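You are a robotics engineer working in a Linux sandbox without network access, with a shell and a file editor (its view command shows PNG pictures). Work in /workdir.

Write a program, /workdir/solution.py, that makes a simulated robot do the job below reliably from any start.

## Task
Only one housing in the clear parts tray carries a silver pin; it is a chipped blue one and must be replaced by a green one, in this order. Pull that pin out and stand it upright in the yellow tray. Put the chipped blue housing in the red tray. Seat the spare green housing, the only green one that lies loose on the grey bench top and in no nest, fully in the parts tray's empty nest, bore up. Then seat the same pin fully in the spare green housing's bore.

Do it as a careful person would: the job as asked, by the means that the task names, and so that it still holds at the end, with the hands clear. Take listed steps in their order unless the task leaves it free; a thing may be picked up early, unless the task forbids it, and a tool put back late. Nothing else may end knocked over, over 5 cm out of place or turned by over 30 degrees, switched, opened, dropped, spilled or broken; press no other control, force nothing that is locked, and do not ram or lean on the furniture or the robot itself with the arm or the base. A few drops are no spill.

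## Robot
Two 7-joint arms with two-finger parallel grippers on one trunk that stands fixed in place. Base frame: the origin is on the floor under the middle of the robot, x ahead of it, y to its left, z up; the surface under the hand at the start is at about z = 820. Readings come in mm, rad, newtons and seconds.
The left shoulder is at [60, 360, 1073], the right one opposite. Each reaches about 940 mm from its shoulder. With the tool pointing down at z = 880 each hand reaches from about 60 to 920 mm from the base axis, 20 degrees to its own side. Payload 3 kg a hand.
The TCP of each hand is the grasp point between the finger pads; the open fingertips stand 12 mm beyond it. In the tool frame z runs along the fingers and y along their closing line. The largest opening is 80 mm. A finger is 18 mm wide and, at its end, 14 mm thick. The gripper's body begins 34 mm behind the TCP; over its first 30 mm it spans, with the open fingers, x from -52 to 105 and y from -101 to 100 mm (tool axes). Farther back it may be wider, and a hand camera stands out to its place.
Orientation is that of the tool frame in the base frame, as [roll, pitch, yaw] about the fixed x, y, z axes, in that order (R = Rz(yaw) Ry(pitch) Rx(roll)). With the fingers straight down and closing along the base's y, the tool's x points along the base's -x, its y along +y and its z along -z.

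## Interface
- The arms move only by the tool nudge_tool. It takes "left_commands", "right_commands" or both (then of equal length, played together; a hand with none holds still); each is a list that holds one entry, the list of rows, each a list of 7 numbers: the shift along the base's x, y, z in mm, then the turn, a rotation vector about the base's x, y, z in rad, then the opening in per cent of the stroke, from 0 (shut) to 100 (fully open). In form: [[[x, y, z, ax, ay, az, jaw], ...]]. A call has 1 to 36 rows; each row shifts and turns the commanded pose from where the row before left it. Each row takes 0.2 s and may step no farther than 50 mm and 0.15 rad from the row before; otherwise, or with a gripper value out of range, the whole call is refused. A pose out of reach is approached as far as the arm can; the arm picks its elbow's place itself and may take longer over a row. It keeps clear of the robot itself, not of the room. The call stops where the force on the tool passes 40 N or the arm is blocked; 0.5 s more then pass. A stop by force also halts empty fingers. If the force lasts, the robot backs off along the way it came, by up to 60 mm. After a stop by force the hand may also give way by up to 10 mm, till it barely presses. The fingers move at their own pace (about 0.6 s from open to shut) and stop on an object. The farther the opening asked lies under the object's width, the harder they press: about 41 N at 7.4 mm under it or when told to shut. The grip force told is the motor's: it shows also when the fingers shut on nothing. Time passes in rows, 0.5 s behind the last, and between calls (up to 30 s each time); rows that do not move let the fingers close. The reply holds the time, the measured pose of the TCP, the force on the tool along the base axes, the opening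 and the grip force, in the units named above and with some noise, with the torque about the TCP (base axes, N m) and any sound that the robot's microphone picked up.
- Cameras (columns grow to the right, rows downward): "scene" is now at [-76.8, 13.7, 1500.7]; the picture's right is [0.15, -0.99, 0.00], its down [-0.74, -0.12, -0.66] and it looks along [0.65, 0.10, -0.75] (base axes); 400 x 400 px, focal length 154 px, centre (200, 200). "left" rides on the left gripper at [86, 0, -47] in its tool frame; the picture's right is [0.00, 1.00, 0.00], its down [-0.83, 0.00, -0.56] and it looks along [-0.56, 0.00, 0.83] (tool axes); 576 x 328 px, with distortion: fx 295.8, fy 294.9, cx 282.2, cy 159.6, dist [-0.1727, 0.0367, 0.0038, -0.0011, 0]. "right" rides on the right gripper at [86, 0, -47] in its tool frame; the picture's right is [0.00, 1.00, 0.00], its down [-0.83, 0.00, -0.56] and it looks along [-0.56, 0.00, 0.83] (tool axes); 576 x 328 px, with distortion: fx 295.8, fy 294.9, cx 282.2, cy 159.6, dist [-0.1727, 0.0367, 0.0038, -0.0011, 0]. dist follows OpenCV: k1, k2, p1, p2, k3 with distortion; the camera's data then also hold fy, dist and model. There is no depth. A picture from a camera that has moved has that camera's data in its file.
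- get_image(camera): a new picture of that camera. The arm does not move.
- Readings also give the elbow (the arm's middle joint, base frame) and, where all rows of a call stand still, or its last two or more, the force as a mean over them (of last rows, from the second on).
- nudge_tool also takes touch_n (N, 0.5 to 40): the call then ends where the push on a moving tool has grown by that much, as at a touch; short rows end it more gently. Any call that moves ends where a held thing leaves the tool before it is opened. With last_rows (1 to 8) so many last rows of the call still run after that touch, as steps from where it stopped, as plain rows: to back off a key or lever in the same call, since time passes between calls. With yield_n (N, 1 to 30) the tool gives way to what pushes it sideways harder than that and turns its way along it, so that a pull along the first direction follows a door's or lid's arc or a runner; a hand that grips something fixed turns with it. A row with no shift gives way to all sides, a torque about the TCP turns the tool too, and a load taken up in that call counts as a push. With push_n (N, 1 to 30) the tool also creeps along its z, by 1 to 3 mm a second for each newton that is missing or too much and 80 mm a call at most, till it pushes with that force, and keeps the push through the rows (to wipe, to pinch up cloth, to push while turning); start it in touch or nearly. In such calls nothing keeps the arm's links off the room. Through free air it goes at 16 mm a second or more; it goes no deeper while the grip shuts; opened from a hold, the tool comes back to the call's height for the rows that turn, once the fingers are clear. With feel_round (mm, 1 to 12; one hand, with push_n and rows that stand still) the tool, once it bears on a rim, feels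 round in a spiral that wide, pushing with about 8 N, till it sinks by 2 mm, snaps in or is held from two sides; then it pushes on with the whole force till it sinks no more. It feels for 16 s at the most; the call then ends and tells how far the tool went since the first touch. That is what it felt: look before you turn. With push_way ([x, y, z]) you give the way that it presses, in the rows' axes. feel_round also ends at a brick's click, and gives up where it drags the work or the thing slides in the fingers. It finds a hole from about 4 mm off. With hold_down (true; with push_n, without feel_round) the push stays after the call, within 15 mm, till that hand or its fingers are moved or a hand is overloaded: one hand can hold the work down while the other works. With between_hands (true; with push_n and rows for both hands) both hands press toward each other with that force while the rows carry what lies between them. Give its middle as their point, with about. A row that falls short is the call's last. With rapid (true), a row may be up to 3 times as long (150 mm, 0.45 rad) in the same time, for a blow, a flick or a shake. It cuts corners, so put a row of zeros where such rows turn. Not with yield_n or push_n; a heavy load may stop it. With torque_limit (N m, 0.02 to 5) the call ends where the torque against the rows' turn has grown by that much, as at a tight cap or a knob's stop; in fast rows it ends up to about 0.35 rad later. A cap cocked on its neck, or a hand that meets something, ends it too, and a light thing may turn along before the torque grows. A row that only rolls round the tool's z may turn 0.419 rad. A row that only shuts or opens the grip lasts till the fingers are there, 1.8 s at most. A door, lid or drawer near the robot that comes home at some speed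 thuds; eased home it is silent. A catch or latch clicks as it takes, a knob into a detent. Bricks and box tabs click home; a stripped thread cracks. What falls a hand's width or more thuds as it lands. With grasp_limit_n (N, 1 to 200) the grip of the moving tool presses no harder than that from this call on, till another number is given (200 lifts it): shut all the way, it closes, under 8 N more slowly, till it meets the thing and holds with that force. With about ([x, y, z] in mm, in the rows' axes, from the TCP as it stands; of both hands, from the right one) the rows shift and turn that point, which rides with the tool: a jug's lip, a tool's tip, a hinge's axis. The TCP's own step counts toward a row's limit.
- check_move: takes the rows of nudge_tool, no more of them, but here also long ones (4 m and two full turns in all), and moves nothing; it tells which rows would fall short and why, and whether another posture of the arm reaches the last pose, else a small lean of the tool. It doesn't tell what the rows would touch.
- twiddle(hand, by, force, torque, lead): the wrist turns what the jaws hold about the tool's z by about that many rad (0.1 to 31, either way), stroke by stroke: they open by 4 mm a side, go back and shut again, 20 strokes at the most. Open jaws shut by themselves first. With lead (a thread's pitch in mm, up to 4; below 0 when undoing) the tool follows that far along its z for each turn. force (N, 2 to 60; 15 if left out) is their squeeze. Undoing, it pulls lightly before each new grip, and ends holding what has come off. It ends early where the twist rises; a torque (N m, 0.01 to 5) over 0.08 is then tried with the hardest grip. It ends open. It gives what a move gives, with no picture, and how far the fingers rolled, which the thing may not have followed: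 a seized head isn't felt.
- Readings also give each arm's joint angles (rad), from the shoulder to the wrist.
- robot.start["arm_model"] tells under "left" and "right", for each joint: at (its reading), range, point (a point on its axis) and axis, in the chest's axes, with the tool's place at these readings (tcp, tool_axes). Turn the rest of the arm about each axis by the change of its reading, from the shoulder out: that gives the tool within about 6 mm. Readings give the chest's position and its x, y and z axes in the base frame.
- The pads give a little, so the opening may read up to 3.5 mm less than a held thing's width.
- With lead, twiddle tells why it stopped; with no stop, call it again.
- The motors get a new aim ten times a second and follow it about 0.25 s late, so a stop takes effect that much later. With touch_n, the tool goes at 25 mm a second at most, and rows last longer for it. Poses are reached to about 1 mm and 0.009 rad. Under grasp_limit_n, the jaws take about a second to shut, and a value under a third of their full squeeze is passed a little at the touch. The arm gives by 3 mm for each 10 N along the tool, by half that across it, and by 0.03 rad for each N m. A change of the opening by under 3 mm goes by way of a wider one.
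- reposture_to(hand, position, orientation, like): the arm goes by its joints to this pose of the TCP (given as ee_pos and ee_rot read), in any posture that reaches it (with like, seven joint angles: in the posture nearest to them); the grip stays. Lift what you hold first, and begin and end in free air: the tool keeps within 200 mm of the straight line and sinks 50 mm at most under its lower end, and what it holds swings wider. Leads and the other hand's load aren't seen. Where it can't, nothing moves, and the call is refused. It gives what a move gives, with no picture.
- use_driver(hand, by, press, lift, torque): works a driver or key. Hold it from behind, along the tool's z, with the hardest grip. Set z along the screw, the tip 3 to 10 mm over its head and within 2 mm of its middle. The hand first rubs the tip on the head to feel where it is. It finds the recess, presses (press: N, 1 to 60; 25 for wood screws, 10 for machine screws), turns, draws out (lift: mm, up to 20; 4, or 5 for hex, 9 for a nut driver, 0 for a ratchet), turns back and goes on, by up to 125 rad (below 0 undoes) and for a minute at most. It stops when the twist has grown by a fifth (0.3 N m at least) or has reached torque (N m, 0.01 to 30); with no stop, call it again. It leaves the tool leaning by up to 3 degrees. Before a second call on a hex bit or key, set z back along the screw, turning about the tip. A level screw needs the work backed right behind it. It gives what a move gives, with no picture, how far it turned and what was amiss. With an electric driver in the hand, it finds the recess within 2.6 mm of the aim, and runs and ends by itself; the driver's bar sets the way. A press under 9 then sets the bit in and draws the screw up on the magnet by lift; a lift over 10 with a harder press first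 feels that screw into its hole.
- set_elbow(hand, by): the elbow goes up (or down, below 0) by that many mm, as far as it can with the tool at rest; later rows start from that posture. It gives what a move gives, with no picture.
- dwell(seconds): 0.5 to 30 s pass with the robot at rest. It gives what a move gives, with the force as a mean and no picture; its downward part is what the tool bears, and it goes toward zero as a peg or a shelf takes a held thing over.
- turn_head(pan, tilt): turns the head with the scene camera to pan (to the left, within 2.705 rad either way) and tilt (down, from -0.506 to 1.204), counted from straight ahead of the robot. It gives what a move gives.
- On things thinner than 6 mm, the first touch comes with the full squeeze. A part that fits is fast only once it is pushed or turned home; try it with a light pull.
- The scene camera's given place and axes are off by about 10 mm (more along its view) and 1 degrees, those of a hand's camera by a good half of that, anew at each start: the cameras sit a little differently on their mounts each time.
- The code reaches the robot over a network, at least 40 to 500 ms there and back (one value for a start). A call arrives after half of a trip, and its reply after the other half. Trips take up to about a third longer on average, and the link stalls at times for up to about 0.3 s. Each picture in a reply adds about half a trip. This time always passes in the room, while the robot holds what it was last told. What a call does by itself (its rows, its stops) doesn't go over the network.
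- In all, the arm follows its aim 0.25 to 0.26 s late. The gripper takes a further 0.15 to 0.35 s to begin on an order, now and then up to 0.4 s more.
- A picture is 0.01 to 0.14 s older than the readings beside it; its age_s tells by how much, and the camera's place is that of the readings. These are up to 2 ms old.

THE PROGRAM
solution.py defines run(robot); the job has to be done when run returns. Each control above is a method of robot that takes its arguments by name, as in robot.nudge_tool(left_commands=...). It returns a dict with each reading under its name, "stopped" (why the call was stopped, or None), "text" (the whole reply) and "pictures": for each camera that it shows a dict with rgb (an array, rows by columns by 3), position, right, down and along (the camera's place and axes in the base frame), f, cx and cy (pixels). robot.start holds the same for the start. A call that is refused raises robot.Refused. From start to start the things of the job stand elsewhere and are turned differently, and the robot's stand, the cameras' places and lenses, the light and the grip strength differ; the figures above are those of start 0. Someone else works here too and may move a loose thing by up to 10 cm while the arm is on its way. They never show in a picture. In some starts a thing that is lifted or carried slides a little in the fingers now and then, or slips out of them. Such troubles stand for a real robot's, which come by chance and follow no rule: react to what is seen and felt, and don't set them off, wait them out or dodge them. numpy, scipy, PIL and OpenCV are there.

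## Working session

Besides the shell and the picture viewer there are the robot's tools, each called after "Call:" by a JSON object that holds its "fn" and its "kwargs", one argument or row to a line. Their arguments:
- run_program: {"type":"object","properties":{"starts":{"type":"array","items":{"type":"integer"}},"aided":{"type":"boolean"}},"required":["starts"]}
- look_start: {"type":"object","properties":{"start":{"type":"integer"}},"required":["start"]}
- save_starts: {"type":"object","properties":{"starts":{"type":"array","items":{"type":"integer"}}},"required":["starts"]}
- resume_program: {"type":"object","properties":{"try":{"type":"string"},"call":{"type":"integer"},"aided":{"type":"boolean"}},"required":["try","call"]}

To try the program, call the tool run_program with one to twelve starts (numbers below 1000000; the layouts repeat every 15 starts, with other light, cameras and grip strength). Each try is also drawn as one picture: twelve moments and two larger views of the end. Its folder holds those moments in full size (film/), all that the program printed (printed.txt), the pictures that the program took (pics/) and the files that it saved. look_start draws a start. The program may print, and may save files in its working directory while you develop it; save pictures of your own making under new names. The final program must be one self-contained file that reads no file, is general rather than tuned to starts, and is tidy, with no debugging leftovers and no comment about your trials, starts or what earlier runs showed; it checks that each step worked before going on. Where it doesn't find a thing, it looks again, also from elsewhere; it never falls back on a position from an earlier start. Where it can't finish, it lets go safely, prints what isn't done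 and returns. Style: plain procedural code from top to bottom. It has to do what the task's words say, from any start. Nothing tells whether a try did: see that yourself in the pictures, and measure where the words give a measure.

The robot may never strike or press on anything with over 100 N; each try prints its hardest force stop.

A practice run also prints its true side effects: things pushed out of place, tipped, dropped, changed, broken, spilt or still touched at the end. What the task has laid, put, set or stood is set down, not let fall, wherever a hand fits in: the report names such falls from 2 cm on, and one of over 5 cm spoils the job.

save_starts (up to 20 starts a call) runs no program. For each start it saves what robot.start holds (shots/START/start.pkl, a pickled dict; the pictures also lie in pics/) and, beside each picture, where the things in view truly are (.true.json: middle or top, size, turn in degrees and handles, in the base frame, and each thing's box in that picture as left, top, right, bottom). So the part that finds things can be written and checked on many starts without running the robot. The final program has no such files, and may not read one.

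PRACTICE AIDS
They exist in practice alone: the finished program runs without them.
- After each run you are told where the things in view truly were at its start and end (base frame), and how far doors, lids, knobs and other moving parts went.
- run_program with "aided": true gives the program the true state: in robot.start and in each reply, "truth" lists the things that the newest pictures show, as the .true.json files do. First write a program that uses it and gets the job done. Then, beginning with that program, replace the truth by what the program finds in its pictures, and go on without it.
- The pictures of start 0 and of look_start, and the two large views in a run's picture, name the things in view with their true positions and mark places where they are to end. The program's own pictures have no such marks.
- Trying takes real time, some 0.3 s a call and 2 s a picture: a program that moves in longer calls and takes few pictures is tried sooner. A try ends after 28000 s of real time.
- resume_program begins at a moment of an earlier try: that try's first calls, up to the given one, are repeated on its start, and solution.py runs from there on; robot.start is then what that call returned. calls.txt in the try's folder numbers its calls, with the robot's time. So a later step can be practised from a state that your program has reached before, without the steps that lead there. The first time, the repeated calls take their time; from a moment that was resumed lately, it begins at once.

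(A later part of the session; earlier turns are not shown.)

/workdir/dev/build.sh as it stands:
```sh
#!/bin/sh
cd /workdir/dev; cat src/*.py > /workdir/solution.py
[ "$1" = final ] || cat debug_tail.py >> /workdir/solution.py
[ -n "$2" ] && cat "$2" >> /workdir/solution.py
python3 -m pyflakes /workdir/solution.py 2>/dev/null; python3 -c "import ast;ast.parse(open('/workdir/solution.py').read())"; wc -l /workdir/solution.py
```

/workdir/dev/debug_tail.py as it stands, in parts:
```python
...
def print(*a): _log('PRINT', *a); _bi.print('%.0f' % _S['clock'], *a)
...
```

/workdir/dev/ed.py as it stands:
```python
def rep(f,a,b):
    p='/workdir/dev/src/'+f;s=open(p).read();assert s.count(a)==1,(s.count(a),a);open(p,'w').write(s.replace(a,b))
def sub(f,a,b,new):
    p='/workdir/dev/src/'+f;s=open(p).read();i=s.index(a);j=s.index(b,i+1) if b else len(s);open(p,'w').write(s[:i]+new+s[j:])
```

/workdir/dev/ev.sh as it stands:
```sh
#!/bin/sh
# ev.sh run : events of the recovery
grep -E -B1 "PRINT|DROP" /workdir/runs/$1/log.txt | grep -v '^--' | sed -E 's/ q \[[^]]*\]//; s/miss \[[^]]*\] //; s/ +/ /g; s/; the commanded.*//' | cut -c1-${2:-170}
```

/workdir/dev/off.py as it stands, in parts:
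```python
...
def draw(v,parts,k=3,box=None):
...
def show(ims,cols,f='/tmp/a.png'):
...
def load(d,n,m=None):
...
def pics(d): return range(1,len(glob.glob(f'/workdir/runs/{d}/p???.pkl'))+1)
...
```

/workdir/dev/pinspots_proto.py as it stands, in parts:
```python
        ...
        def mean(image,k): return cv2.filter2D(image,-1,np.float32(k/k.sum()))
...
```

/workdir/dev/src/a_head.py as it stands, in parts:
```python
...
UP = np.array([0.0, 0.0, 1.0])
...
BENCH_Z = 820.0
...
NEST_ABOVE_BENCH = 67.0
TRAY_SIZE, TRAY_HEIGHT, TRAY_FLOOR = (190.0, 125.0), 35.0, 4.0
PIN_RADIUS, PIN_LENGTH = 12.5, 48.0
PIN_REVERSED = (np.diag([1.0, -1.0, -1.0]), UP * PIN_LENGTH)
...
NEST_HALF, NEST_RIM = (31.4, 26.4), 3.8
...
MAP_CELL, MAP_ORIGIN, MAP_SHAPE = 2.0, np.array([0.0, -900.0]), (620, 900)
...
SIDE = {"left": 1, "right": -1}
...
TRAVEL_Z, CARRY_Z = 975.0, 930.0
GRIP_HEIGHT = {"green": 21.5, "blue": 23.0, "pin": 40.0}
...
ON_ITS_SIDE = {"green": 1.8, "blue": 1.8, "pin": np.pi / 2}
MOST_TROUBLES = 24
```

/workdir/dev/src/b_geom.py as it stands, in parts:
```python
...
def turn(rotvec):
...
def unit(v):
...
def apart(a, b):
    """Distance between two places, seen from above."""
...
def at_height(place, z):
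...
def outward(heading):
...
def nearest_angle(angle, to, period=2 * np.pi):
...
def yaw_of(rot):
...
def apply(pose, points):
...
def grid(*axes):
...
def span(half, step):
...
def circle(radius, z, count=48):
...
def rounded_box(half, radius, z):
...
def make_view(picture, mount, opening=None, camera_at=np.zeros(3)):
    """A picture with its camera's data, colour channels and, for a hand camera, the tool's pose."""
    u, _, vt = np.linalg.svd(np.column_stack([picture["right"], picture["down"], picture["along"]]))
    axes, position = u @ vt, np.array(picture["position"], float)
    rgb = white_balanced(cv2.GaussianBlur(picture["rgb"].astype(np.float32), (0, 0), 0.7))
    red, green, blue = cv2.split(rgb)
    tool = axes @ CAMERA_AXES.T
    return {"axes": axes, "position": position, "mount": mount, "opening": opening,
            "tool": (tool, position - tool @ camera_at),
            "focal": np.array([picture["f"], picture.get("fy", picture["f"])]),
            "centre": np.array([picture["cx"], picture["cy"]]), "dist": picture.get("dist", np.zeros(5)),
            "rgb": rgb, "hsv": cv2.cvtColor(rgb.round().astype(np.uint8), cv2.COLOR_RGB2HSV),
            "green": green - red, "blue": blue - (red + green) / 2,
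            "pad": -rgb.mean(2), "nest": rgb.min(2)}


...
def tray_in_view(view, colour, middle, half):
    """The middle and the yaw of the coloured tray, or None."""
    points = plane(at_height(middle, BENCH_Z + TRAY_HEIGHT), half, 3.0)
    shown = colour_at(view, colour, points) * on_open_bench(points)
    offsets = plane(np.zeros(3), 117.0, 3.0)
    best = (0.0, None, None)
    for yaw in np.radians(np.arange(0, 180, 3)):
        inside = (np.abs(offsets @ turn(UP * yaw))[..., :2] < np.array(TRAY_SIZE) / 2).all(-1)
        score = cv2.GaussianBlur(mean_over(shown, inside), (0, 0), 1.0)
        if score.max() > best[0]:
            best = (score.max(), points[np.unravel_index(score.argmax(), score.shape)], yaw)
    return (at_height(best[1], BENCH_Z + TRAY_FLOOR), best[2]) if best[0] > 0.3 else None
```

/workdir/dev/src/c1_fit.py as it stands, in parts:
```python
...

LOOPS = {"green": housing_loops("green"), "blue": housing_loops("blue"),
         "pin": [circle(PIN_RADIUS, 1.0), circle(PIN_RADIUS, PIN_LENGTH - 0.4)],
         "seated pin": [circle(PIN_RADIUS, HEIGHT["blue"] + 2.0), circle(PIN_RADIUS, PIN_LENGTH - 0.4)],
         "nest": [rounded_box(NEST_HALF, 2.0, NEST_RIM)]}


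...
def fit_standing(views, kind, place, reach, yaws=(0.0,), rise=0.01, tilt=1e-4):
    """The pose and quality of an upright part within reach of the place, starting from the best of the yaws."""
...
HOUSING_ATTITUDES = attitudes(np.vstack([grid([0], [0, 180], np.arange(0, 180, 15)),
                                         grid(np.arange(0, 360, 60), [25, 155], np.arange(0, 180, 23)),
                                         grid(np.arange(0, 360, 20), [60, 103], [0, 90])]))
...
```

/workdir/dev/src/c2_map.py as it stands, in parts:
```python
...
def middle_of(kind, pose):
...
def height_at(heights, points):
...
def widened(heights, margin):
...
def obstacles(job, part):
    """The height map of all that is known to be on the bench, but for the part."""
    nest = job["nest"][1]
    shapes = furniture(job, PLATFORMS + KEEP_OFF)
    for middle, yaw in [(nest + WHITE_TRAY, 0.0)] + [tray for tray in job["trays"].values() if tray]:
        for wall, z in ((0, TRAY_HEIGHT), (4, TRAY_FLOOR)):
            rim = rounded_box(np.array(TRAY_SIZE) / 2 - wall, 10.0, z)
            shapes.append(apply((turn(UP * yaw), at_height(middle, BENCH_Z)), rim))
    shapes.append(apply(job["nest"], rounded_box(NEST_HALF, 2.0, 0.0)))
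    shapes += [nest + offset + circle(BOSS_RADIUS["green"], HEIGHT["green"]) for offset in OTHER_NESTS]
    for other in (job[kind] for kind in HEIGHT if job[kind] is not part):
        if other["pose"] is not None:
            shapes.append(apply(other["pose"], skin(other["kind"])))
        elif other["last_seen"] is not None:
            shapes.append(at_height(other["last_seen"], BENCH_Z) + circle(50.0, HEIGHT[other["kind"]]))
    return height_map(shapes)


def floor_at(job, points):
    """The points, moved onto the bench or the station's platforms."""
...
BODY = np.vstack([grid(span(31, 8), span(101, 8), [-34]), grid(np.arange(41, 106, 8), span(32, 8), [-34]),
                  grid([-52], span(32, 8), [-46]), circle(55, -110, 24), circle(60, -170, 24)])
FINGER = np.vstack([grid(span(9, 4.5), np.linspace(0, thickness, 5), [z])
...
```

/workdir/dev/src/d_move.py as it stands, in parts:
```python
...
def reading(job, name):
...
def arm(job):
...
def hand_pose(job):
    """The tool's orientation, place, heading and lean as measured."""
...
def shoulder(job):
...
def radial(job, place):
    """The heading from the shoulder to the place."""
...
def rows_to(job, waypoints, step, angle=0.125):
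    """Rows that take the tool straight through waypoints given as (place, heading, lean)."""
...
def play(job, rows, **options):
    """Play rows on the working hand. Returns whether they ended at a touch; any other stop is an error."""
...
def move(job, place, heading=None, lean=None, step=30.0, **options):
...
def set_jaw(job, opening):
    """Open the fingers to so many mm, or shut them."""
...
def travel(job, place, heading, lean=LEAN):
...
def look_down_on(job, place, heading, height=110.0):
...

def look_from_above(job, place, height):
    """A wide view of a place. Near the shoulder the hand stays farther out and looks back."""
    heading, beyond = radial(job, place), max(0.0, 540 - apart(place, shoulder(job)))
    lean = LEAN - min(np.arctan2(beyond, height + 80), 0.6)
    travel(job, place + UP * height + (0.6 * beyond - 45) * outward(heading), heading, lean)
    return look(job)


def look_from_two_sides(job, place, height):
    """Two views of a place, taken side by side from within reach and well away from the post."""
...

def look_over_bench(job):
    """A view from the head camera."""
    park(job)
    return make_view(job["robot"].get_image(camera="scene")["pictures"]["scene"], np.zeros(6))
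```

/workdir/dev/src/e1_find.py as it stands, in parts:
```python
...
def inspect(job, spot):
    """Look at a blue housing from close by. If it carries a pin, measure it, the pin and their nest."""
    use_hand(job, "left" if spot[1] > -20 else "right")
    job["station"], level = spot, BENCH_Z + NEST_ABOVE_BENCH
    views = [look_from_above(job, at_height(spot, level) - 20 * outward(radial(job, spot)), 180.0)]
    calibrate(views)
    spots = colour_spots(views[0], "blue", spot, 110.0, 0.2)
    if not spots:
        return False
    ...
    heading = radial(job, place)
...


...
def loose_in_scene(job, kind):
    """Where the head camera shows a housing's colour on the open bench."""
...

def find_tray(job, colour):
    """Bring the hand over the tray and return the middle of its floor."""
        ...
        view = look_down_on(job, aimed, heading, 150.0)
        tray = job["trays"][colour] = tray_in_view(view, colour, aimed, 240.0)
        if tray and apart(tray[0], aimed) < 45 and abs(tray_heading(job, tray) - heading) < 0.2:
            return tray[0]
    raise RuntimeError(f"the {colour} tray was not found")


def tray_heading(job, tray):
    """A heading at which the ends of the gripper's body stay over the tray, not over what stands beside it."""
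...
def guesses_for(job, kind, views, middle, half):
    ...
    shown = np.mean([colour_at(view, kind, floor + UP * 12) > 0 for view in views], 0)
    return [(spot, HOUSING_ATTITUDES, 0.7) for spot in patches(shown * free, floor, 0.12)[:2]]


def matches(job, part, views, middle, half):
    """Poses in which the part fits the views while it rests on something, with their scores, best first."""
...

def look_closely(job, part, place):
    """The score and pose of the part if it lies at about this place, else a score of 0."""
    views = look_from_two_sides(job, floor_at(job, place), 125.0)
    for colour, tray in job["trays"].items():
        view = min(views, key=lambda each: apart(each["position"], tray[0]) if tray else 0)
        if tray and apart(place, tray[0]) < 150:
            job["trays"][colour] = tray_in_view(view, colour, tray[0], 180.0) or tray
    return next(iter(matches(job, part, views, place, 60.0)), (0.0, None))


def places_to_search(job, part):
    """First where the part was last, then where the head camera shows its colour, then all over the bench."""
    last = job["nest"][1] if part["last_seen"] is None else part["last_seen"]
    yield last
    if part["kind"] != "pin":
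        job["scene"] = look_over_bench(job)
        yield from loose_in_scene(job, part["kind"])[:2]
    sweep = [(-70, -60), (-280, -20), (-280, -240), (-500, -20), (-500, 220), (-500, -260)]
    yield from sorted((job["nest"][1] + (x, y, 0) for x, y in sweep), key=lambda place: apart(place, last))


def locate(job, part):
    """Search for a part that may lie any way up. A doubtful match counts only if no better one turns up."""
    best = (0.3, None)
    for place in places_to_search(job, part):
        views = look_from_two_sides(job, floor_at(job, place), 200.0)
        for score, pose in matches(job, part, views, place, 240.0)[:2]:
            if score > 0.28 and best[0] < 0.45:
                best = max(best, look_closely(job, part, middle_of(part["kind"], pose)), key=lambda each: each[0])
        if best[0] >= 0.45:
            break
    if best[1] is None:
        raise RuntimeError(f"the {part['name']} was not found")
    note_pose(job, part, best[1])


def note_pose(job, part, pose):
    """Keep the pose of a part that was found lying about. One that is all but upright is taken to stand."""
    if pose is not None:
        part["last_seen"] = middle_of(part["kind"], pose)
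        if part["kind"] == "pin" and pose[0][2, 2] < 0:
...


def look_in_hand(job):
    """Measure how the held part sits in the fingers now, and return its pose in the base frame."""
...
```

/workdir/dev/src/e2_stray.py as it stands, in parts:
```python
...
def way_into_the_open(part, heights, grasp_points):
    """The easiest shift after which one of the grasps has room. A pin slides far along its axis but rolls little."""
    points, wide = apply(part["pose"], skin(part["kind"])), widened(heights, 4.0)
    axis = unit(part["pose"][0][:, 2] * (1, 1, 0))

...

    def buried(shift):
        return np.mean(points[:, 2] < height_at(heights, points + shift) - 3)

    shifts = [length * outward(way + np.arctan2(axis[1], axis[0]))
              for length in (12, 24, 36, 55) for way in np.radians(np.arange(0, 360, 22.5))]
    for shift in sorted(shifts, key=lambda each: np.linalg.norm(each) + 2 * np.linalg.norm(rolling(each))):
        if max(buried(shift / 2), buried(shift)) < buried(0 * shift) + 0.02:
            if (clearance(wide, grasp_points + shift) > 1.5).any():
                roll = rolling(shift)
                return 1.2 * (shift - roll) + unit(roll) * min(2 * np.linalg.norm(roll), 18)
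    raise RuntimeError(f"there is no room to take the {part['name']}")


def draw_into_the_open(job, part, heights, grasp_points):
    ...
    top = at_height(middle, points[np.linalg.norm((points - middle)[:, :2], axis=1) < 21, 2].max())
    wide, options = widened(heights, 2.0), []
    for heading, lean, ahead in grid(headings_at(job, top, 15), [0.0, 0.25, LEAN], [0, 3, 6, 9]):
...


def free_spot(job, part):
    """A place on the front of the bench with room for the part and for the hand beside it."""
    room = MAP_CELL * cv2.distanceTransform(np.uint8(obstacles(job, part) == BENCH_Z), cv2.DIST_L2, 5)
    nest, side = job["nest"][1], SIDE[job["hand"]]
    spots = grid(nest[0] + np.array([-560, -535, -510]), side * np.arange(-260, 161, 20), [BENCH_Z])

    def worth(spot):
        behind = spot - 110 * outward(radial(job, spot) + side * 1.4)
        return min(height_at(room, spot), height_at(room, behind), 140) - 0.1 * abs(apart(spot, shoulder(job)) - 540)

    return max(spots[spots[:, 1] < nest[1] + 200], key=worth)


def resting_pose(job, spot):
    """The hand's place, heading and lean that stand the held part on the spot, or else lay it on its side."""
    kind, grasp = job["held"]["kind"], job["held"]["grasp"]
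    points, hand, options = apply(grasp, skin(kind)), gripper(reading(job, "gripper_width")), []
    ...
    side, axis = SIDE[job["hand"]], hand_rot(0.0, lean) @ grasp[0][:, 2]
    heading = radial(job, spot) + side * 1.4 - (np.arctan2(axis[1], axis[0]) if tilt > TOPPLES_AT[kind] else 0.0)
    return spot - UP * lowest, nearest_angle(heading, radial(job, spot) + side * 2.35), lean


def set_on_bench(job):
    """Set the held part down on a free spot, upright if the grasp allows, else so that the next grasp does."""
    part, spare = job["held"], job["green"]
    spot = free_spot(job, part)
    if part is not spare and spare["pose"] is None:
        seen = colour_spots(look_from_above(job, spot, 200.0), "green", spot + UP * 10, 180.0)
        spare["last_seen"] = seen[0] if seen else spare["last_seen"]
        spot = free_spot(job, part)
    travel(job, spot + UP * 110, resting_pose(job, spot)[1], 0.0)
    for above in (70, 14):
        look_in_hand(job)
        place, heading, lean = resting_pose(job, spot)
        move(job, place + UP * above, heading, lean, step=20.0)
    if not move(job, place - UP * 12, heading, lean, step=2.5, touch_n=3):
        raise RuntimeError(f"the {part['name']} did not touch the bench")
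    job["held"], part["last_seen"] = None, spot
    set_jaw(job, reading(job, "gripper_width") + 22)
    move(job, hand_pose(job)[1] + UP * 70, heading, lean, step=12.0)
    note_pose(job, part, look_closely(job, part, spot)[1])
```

```bash
cd /workdir/dev; python3 - <<'E'
exec(open('off.py').read())
d='014_start30';last={}
for n in pics(d):
    r=pickle.load(open(f'/workdir/runs/{d}/p%03d.pkl'%n,'rb'))
    for t in r['truth']:
        if 'tray' in t['name'] and 'centre' in t:
            k=(t['centre'],t['yaw'],t['tilt'])
            if last.get(t['name'])!=k: print(n,r['who'][-30:],t['name'],k)
            last[t['name']]=k
E
./ev.sh 014_start30 130
```

```text
1 pinned_housing>look_over_bench reject tray ([590.0, -135.0, 837.0], -90.0, 0)
7 tand_pin_in_yellow_tray>locate hold tray ([445.0, 170.0, 839.0], -92.0, 1)
7 tand_pin_in_yellow_tray>locate pass tray ([590.0, 5.0, 837.0], -90.0, 0)
35 tand_pin_in_yellow_tray>locate hold tray ([445.0, 171.0, 839.0], -92.0, 1)
65 in_in_yellow_tray>set_on_bench hold tray ([445.0, 170.0, 839.0], -92.0, 1)
96 put_blue_in_red_tray>locate pass tray ([588.0, 4.0, 837.0], -90.0, 0)
119 raw_into_the_open>look_closely pass tray ([582.0, 3.0, 837.0], -88.0, 0)
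184 seat_pin_in_green>locate hold tray ([445.0, 172.0, 839.0], -92.0, 1)
246 seat_pin_in_green>locate hold tray ([445.0, 175.0, 839.0], -92.0, 1)
246 seat_pin_in_green>locate pass tray ([583.0, 1.0, 837.0], -87.0, 0)
#19 39.8 and_pin_in_yellow_tray>take_standing>shut_on l 4 [871.1 129. 956.7] h-15.3 l29.2 F [-0.6, 0.3, 0.7] w 24.4 
DROP pin
#22 48.7 nd_pin_in_yellow_tray>find_tray>look_down_on l 2 [424. 216.5 979.8] h-50.0 l28.9 F [-0.8, -0.3, -0.1] w 79.8 
PRINT standing the pin in the yellow tray: the pin slipped out of the fingers
#87 220.5 d_pin_in_yellow_tray>take_as_it_lies>shut_on l 2 [403.1 155.3 878.1] h16.1 l-25.9 F [-0.1, 0.4, -0.1] w 80.1 
PRINT standing the pin in the yellow tray: the pin slipped out of the fingers
#180 452.3 and_pin_in_yellow_tray>take_standing>shut_on l 2 [ 317.2 -121. 896.2] h-61.6 l29.0 F [0.5, 0.5, -0.5] w 80.1 
PRINT standing the pin in the yellow tray: the pin slipped out of the fingers
 fit pin x1 [ 320. -111.8 820. ] yaw 16.2 tilt 0.0 q 0.01 
PRINT standing the pin in the yellow tray: the pin is no longer where it was
#210 511.4 and_pin_in_yellow_tray>take_standing>shut_on l 2 [ 345. -205. 896.] h-63.3 l29.1 F [-0.7, 0.3, 0.1] w 79.9 
PRINT standing the pin in the yellow tray: the pin slipped out of the fingers
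#249 570.8 put_blue_in_red_tray>take_standing>shut_on l 4 [869.5 128.9 940.1] h-15.5 l29.3 F [-0.3, -0.1, 0.3] w 35.9 
DROP blue
#252 576.9 put_blue_in_red_tray>find_tray>look_down_on l 2 [677.1 0.6 972.4] h-36.7 l29.0 F [1.0, 1.1, 0.2] w 79.7 
PRINT putting the chipped housing in the red tray: the chipped housing slipped out of the fingers
#317 761.8 put_blue_in_red_tray>set_on_bench l 2 [466.9 38.6 989.3] h-62.9 l29.2 F [-0.3, -0.3, -0.2] w 80.0 
PRINT putting the chipped housing in the red tray: the chipped housing slipped out of the fingers
#373 893.3 put_blue_in_red_tray>set_on_bench l 2 [ 335.3 -111.7 903.5] h18.4 l-25.6 F [-0.2, 0.5, 0.0] w 80.0 
PRINT putting the chipped housing in the red tray: the chipped housing slipped out of the fingers
#389 940.6 put_blue_in_red_tray>set_on_bench l 2 [ 289.8 -81.2 1026.5] h-62.2 l28.9 F [-0.6, -0.3, -0.3] w 80.0 
PRINT putting the chipped housing in the red tray: the chipped housing slipped out of the fingers
#405 980.1 put_blue_in_red_tray>set_on_bench l 2 [296.3 -23.4 974.1] h-34.9 l-12.9 F [-0.2, 0.9, 0.5] w 79.4 
PRINT putting the chipped housing in the red tray: the chipped housing slipped out of the fingers
#478 1151.4 seat_green_in_nest>take_standing>shut_on l 4 [276.6 144.3 871.1] h-171.0 l29.1 F [0.3, -0.1, -0.3] w 31.1 
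DROP green
#482 1159.4 seat_green_in_nest>look_at_nest>look_down_on l 2 [565. 211.2 933. ] h153.3 l29.1 F [0.2, 0.2, 0.3] w 79.8 
PRINT seating the spare housing in the nest: the spare housing slipped out of the fingers
#537 1268.4 seat_pin_in_green>take_standing>shut_on l 4 [444.3 169.3 894.1] h-50.0 l29.3 F [-0.6, -0.8, -0.1] w 24.2 
DROP pin
#540 1273.2 seat_pin_in_green>look_at_nest>look_down_on l 2 [483.8 108. 976.4] h-28.6 l28.7 F [-0.1, 0.2, 0.2] w 80.1 
PRINT seating the pin in the spare housing: the pin slipped out of the fingers
#604 1479.5 seat_pin_in_green>take_as_it_lies l 1 [514. 161.5 894.9] h-126.4 l20.1 F [-0.5, -0.4, -0.1] w 37.5 
PRINT seating the pin in the spare housing: the hand met something on its way down to the pin
#683 1733.9 seat_pin_in_green>set_on_bench l 2 [509.8 70.2 976.5] h27.9 l22.6 F [-0.4, -0.8, 0.6] w 80.0 
PRINT seating the pin in the spare housing: the pin slipped out of the fingers
#793 2009.5 clear_hands>park l 24 [ 400.8 539.9 1127.8] h59.8 l0.1 F [0.0, -0.3, 0.2] w 46.4 
PRINT The job is done.
```

```bash
cd /workdir/dev; cp -r src src_v2; PYTHONPATH=. python3 - <<'E'
from ed import *
rep('b_geom.py','''            "green": green - red, "blue": blue - (red + green) / 2,
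''','''            "green": green - red, "blue": blue - (red + green) / 2,
            "yellow": (red + green) / 2 - blue, "red": red - (green + blue) / 2,
''')
rep('c1_fit.py','''         "nest": [rounded_box(NEST_HALF, 2.0, NEST_RIM)]}
''','''         "nest": [rounded_box(NEST_HALF, 2.0, NEST_RIM)],
         "yellow": TRAY_LOOPS, "red": TRAY_LOOPS}
''')
rep('c1_fit.py','''LOOPS = {"green"''','''TRAY_LOOPS = [rounded_box(np.array(TRAY_SIZE) / 2, 10.0, z) for z in (2.0, TRAY_HEIGHT)]
LOOPS = {"green"''')
E
cat > t_tray.py <<'E'
exec(open('off.py').read())
ims=[]
for d,ns in (('014_start30',[7,9,35,89,155,184,200,246]),('013_start15',None),('013_start16',None),('013_start18',None)):
    if ns is None:
        ns=[n for n in pics(d) if 'find_tray' in pickle.load(open(f'/workdir/runs/{d}/p%03d.pkl'%n,'rb'))['who']][:2]
    for n in ns:
        v=load(d,n)
        for col,name in (('yellow','hold tray'),('red','reject tray')):
            t=[t for t in v['truth'] if t['name']==name and 'centre' in t]
            if not t: continue
            c=np.array(t[0]['centre'],float)
            if apart(c,v['position'])>130: continue
            r=tray_in_view(v,col,c,200.)
            if r is None: print(d,n,col,None);continue
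            t0=time.time();p,q=fit_standing([v],col,at_height(r[0],BENCH_Z),12.,r[1]+span(0.06,0.03))
            print(d,n,col,(r[0]-c)[:2].round(1),round(np.degrees(nearest_angle(r[1]-np.radians(t[0]['yaw']+90),0,np.pi)),1),'|',(p[1]-c)[:2].round(1),round(np.degrees(nearest_angle(yaw_of(p[0])-np.radians(t[0]['yaw']+90),0,np.pi)),1),'q%.2f %.1fs'%(q,time.time()-t0))
            ims.append(draw(v,[(col,p)],1))
show(ims[:6],2)
E
python3 t_tray.py
```

```text
014_start30 9 yellow [0. 3.] 2.0 | [0.5 2.7] 0.7 q0.72 0.2s
014_start30 35 yellow [0. 0.] 2.0 | [-0.2  0.7] 0.3 q0.91 0.2s
014_start30 89 yellow [0. 0.] 2.0 | [-0.2  1.4] 0.0 q0.84 0.1s
014_start30 155 red [0. 0.] 0.0 | [-0.  1.] 0.0 q0.71 0.1s
014_start30 184 yellow [0. 0.] 2.0 | [-1.7  1.3] -0.4 q0.90 0.1s
014_start30 246 yellow [0. 0.] 2.0 | [-1.9  0.5] -0.1 q0.90 0.1s
```

View /tmp/a.png

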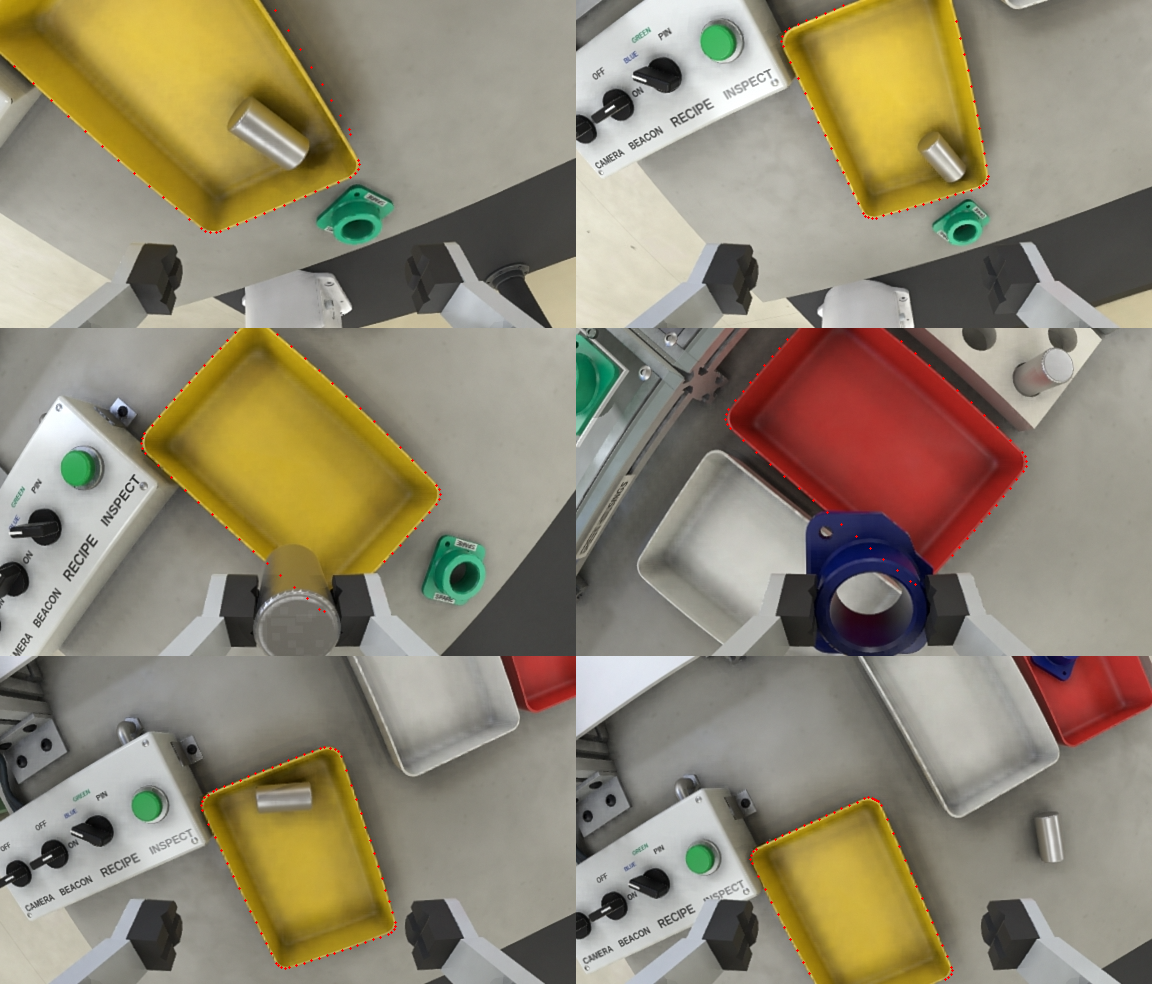

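```bash
cd /workdir/dev; PYTHONPATH=. python3 - <<'E'
from ed import *
rep('a_head.py','''TRAY_SIZE, TRAY_HEIGHT, TRAY_FLOOR = (190.0, 125.0), 35.0, 4.0
''','''TRAY_HALF, TRAY_HEIGHT, TRAY_FLOOR = np.array([95.0, 62.5]), 35.0, 4.0
TRAY_WALL = [(0.0, TRAY_HEIGHT), (4.0, 24.0), (7.5, 14.0), (11.0, TRAY_FLOOR)]  # inward from the rim, height
''')
rep('b_geom.py','np.array(TRAY_SIZE) / 2).all(-1)','TRAY_HALF).all(-1)')
rep('c1_fit.py','[rounded_box(np.array(TRAY_SIZE) / 2, 10.0, z) for z in (2.0, TRAY_HEIGHT)]','[rounded_box(TRAY_HALF - 8, 10.0, 2.0), rounded_box(TRAY_HALF, 10.0, TRAY_HEIGHT)]')
rep('c2_map.py','''        for wall, z in ((0, TRAY_HEIGHT), (4, TRAY_FLOOR)):
            rim = rounded_box(np.array(TRAY_SIZE) / 2 - wall, 10.0, z)
            shapes.append(apply((turn(UP * yaw), at_height(middle, BENCH_Z)), rim))
''','''        pose = turn(UP * yaw), at_height(middle, BENCH_Z)
        shapes += [apply(pose, rounded_box(TRAY_HALF - inward, 10.0, z)) for inward, z in TRAY_WALL]
''')
rep('c2_map.py','circle(55, -110, 24), circle(60, -170, 24)])','circle(55, -110, 24), circle(60, -170, 24), circle(60, -230, 24)])')
rep('c2_map.py','''                  grid([-52], span(32, 8), [-46]), circle(55, -110, 24), circle(60, -170, 24), circle(60, -230, 24)])''','''                  grid([-52], span(32, 8), [-46]), circle(55, -110), circle(60, -170), circle(60, -230)])''')
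sub('d_move.py','def look_from_above','def look_over_bench','''def look_from_two_sides(job, place, height, turned=0.0):
    """Two views of a place, taken side by side from within reach and well away from the post."""
    nest, aside = job["nest"][1], 25 + 0.17 * height
    if place[0] > nest[0] - 420:
        place = np.array([place[0], min(place[1], nest[1] + 50 - aside), place[2]])
    distance, heading = apart(place, shoulder(job)), radial(job, place)
    place = place - max(distance - 870 + 60 * turned, 0) * outward(heading)
    # Near the shoulder the hand comes from the side, so that the wrist has room.
    heading += SIDE[job["hand"]] * (turned + 1.4 * np.clip((560 - distance) / 150, 0, 1))
    arm(job)["jaw"] = 100.0
    return [look_down_on(job, place + way * aside * outward(heading + np.pi / 2), heading, height) for way in (1, -1)]


''')
rep('e1_find.py','''    views = [look_from_above(job, at_height(spot, level) - 20 * outward(radial(job, spot)), 180.0)]
''','''    heading = radial(job, spot)
    views = [look_down_on(job, at_height(spot, level) - 20 * outward(heading), heading, 180.0)]
''')
rep('e1_find.py','''        tray = job["trays"][colour] = tray_in_view(view, colour, aimed, 240.0)
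        if tray and apart(tray[0], aimed) < 45 and abs(tray_heading(job, tray) - heading) < 0.2:
            return tray[0]
''','''        tray = job["trays"][colour] = tray_in_view(view, colour, aimed, 240.0)
        if tray and apart(tray[0], aimed) < 45 and abs(tray_heading(job, tray) - heading) < 0.2:
            measure_tray(job, colour, [view])
            return job["trays"][colour][0]
''')
rep('e1_find.py','''def find_tray(job, colour):''','''def measure_tray(job, colour, views):
    """Refine the tray's place by its rim, if that shows well enough."""
    middle, yaw = job["trays"][colour]
    (rot, place), quality = fit_standing(views, colour, at_height(middle, BENCH_Z), 18.0, yaw + span(0.09, 0.03))
    if quality > 0.5:
        job["trays"][colour] = place + UP * TRAY_FLOOR, yaw_of(rot)


def find_tray(job, colour):''')
rep('e1_find.py','(spot, HOUSING_ATTITUDES, 0.7)','(spot, HOUSING_ATTITUDES, 1.0)')
sub('e1_find.py','def look_closely','def note_pose','''def look_closely(job, part, place):
    """The score and pose of the part if it lies at about this place, else a score of 0.

    A doubtful match gets a second pair of views, from another side.
    """
    views = []
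    for turned in (0.0, 0.8):
        views += look_from_two_sides(job, floor_at(job, place), 125.0, turned)
        for colour, tray in job["trays"].items():
            if tray and apart(place, tray[0]) < 150:
                measure_tray(job, colour, views)
        found = next(iter(matches(job, part, views, place, 60.0)), (0.0, None))
        if not DOUBTFUL < found[0] < SURE:
            break
    return found


def places_to_search(job, part):
    """First where the part was last, then where the head camera shows its colour, then all over the bench."""
    last = job["nest"][1] if part["last_seen"] is None else part["last_seen"]
    yield last
    if part["kind"] != "pin":
        job["scene"] = look_over_bench(job)
        yield from loose_in_scene(job, part["kind"])[:2]
    sweep = [(-70, -60), (-280, -20), (-280, -240), (-500, -20), (-500, 220), (-500, -260)]
    yield from sorted((job["nest"][1] + (x, y, 0) for x, y in sweep), key=lambda place: apart(place, last))


def locate(job, part):
    """Search for a part that may lie any way up. A doubtful match counts only if no better one turns up."""
    best, checked = (DOUBTFUL, None), []
    for place in places_to_search(job, part):
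        views = look_from_two_sides(job, floor_at(job, place), 200.0)
        for score, pose in matches(job, part, views, place, 240.0)[:3]:
            spot = middle_of(part["kind"], pose)
            if score > DOUBTFUL and best[0] < SURE and all(apart(spot, other) > 25 for other in checked):
                checked.append(spot)
                best = max(best, look_closely(job, part, spot), key=lambda each: each[0])
        if best[0] >= SURE:
            break
    if best[1] is None:
        raise RuntimeError(f"the {part['name']} was not found")
    note_pose(job, part, best[1])


''')
rep('a_head.py','MOST_TROUBLES = 24','DOUBTFUL, SURE = 0.28, 0.45\nMOST_TROUBLES = 24')
rep('e2_stray.py','widened(heights, 4.0)','widened(heights, 2.0)')
sub('e2_stray.py','def free_spot','def resting_pose','''def free_spot(job, part):
    """A place near by on the front of the bench, with room for the part and for the hand beside it."""
    room = MAP_CELL * cv2.distanceTransform(np.uint8(obstacles(job, part) == BENCH_Z), cv2.DIST_L2, 5)
    nest, side, here = job["nest"][1], SIDE[job["hand"]], hand_pose(job)[1]
    spots = grid(nest[0] + np.arange(-545, -440, 15), side * np.arange(-260, 161, 15), [BENCH_Z])

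    def worth(spot):
        behind = spot - np.outer([90, 180], outward(radial(job, spot) + side * 1.4))
        space = min(1.3 * height_at(room, spot), *height_at(room, behind), 115)
        space -= 100 * any(apart(spot, place) < 120 for place, _ in part["tried"])
        return space - 0.2 * max(abs(apart(spot, shoulder(job)) - 540) - 60, 0) - 0.1 * apart(spot, here)

    return max(spots[spots[:, 1] < nest[1] + 200], key=worth)


''')
sub('e2_stray.py','def set_on_bench',None,'''def set_on_bench(job):
    """Set the held part down on a free spot, upright if the grasp allows, else so that the next grasp does."""
    part = job["held"]
    spot, (_, place, heading, lean) = free_spot(job, part), hand_pose(job)
    over = spot + UP * 85
    if apart(place, spot) > 45 or place[2] > over[2]:
        travel(job, at_height(spot, CARRY_Z + GRIP_HEIGHT[part["kind"]]), heading, 0.0)
    play(job, rows_to(job, [(over, heading, 0.0), (over, resting_pose(job, spot)[1], 0.0)], 20.0))
    look_in_hand(job)
    place, heading, lean = resting_pose(job, spot)
    move(job, place + UP * 50, heading, lean, step=20.0)
    look_in_hand(job)
    place, heading, lean = resting_pose(job, spot)
    move(job, place + UP * 42, heading, lean)
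    if not move(job, place - UP * 15, heading, lean, step=3.0, touch_n=3):
        raise RuntimeError(f"the {part['name']} did not touch the bench")
    if hand_pose(job)[1][2] > place[2] + 6 and not part["tried"]:
        part["tried"].append((spot, heading))
        move(job, place + UP * 70, heading, lean, step=12.0)
        raise RuntimeError(f"something is in the way where the {part['name']} was to be set down")
    job["held"], part["last_seen"] = None, spot
    set_jaw(job, reading(job, "gripper_width") + 22)
    move(job, hand_pose(job)[1] + UP * 70, heading, lean, step=12.0)
    note_pose(job, part, look_closely(job, part, spot)[1])
''')
E
grep -n "TRAY_SIZE\|look_from_above" src/*; python3 t_tray.py; sed -i 's/job\[.held.\]=part;job\[.reply.\]={job\[.hand.\]+._gripper_width.:g\[.width.\]}/job["held"]=part;globals()["hand_pose"]=lambda j:(g["rot"],pl,h,l);job["reply"]={job["hand"]+"_gripper_width":g["width"]}/' t_plan.py; python3 t_plan.py
```

```text
014_start30 9 yellow [0. 3.] 2.0 | [0.4 2.6] 0.8 q0.80 0.1s
014_start30 35 yellow [0. 0.] 2.0 | [-0.2  0.7] 0.2 q0.96 0.2s
014_start30 89 yellow [0. 0.] 2.0 | [-0.2  1.4] 0.0 q0.84 0.1s
014_start30 155 red [0. 0.] 0.0 | [-0.  1.] 0.0 q0.71 0.1s
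014_start30 184 yellow [0. 0.] 2.0 | [-0.4  1.3] -0.4 q0.96 0.2s
014_start30 246 yellow [0. 0.] 2.0 | [-0.6  0.5] 0.0 q0.92 0.1s
79 pin (-500, -100, 832.5) (30, 90) n3748 fit2616 use2616 c0.7 h81 l-26 w25/33 at[-5.  0. 34.] -> [386. -20. 854.] h80 l64 tilt2 2.3s
79 pin (-281, 16, 836.5) (30, 90) n3674 fit504 use498 c1.3 h240 l-10 w25/33 at[-5.  0. 43.] -> [401.  25. 864.] h80 l75 tilt5 1.9s
79 pin (-281, -30, 836.5) (0, 90) n3602 fit2 use2 c3.0 h119 l20 w48/57 at[-8. -3. 24.] -> [401.  10. 839.] h-11 l1 tilt89 1.7s
79 pin (-214, -30, 836.5) (0, 90) n3602 fit0 use0 drag [-66.   0.   0.] 7.1s
79 pin (-360, 51, 836.5) (90, 90) n3886 fit5 use1 c4.2 h272 l-10 w25/44 at[-5.  0. 14.] -> [401.  25. 838.] h56 l-10 tilt90 2.0s
79 pin (-360, 16, 836.5) (90, 90) n3524 fit2 use2 c2.9 h33 l20 w48/57 at[-8.  3. 24.] -> [401.  25. 839.] h172 l1 tilt89 1.6s
79 pin (-55, -52, 903) (-65, 90) n3533 fit801 use276 c1.6 h140 l-20 w25/34 at[-5.  0. 43.] -> [401.  10. 864.] h80 l69 tilt2 1.7s
29 pin (-55, -52, 903) (-65, 90) n3527 fit738 use168 c1.4 h140 l-20 w25/33 at[-5.  0. 43.] -> [401.  -5. 863.] h80 l69 tilt1 1.5s
79 pin (-55, -52, 903) (45, 90) n4126 fit1249 use250 c1.5 h239 l-26 w25/38 at[-5. -0. 34.] -> [401.  10. 856.] h80 l64 tilt10 2.1s
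-71 pin (-50, -40, 903) (90, 90) n3518 fit1421 use667 c1.4 h-107 l0 w25/33 at[-2.  0. 24.] -> [401. -10. 835.] h-79 l2 tilt88 1.9s
79 pin (-68, -42, 904) (-15, 88) n3677 fit932 use386 c1.3 h10 l10 w25/33 at[-2.  0. 43.] -> [401.  10. 837.] h81 l11 tilt87 2.1s
79 pin (-59, 70, 893) (20, 90) n3608 fit406 use325 c1.8 h124 l10 w48/57 at[-2.  3. 24.] -> [401.  25. 837.] h169 l53 tilt89 2.0s
79 pin (-170, 0, 832.5) (90, 90) n3888 fit0 use0 there is no room to take the pin 4.9s
79 green (-500, -100, 842) (30, 103) n508 fit508 use508 c1.5 h78 l-10 w40/49 at[-2.  0. 20.] -> [386. -20. 852.] h80 l66 tilt27 0.5s
79 green (-500, -100, 842) (-30, 103) n507 fit507 use507 c1.4 h19 l-10 w40/49 at[ 0.  2. 20.] -> [386. -20. 850.] h80 l64 tilt30 0.5s
-71 green (-500, -100, 830) (30, 180) n950 fit950 use950 c1.7 h0 l-26 w48/56 at[0. 0. 0.] -> [401. -25. 849.] h-80 l51 tilt103 0.9s
79 green (-219, 51, 834) (0, 0) n3633 fit0 use0 drag [ 5.51 13.3   0.  ] 1.9s
79 blue (-60, -25, 910) (100, 23) n1680 fit1092 use426 c0.4 h119 l-10 w36/44 at[-1.  0. 25.] -> [401.  10. 845.] h80 l13 tilt1 0.8s
79 blue (-54, -64, 903) (0, 0) n4190 fit1631 use517 c0.2 h0 l10 w36/44 at[ 0.  0. 21.] -> [401.  10. 841.] h80 l10 tilt0 1.8s
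79 blue (-197, -82, 866) (0, 0) n4212 fit1864 use1853 c0.2 h0 l10 w36/44 at[ 0.  0. 21.] -> [401.  -5. 841.] h80 l10 tilt0 1.5s
```

```bash
cd /workdir/dev; PYTHONPATH=. python3 - <<'E'
from ed import *
rep('e2_stray.py','for length in (12, 24, 36, 55) for way','for length in (12, 24, 36, 55, 90, 130) for way')
rep('e2_stray.py','return 1.2 * (shift - roll) + unit(roll)','return shift - roll + 5 * unit(shift - roll) + unit(roll)')
rep('e2_stray.py','''    def buried(shift):
        return np.mean(points[:, 2] < height_at(heights, points + shift) - 3)
''','''    def buried(shift):
        return np.mean(points[:, 2] < height_at(heights, points + shift) - 3)
''')
rep('e2_stray.py','if max(buried(shift / 2), buried(shift)) < buried(0 * shift) + 0.02:','if max(buried(shift * share) for share in (0.25, 0.5, 0.75, 1)) < buried(0 * shift) + 0.02:')
E
sed -i 's/(79,.pin.,(-170,0,832.5),(90,90,0)),/(79,"pin",(-170,0,832.5),(90,90,0)),(79,"pin",(-170,-40,832.5),(90,90,0)),(79,"pin",(-281+59,16-38,836.5),(0,90,0)),(79,"pin",(-281+71,16-26,836.5),(90,90,0)),/' t_plan.py; python3 t_plan.py | grep -E "drag|room"; ./build.sh
```

```text
79 pin (-214, -30, 836.5) (0, 90) n3602 fit0 use0 drag [-60.   0.   0.] 5.9s
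79 pin (-170, 0, 832.5) (90, 90) n3888 fit0 use0 there is no room to take the pin 4.7s
79 pin (-170, -40, 832.5) (90, 90) n3516 fit0 use0 there is no room to take the pin 5.0s
79 pin (-222, -22, 836.5) (0, 90) n3604 fit0 use0 drag [-41.   0.   0.] 3.9s
79 pin (-210, -10, 836.5) (90, 90) n3524 fit0 use0 drag [ 0. 29.  0.] 3.0s
79 green (-219, 51, 834) (0, 0) n3633 fit0 use0 drag [26.79 11.1   0.  ] 4.4s
1459 /workdir/solution.py
```

```bash
cd /workdir/dev; grep -n "length in\|share) for share\|5 \* unit" src/e2_stray.py; sed -i 's/(79,"pin",(-170,0,832.5),(90,90,0)),(79,"pin",(-170,-40,832.5),(90,90,0)),/(79,"pin",(-173,0,832.5),(90,90,0)),(79,"pin",(-173,-40,832.5),(90,90,0)),(79,"pin",(-173,110,832.5),(90,90,0)),(79,"pin",(-200,120,832.5),(90,90,0)),/' t_plan.py; python3 t_plan.py | grep -E "\(-173|\(-200"
```

```text
115:              for length in (12, 24, 36, 55, 90, 130) for way in np.radians(np.arange(0, 360, 22.5))]
117:        if max(buried(shift * share) for share in (0.25, 0.5, 0.75, 1)) < buried(0 * shift) + 0.02:
120:                return shift - roll + 5 * unit(shift - roll) + unit(roll) * min(2 * np.linalg.norm(roll), 18)
79 pin (-173, 0, 832.5) (90, 90) n3886 fit0 use0 there is no room to take the pin 7.1s
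79 pin (-173, -40, 832.5) (90, 90) n3512 fit0 use0 there is no room to take the pin 4.9s
79 pin (-173, 110, 832.5) (90, 90) n3517 fit0 use0 there is no room to take the pin 7.4s
79 pin (-200, 120, 832.5) (90, 90) n3517 fit0 use0 there is no room to take the pin 9.4s
```

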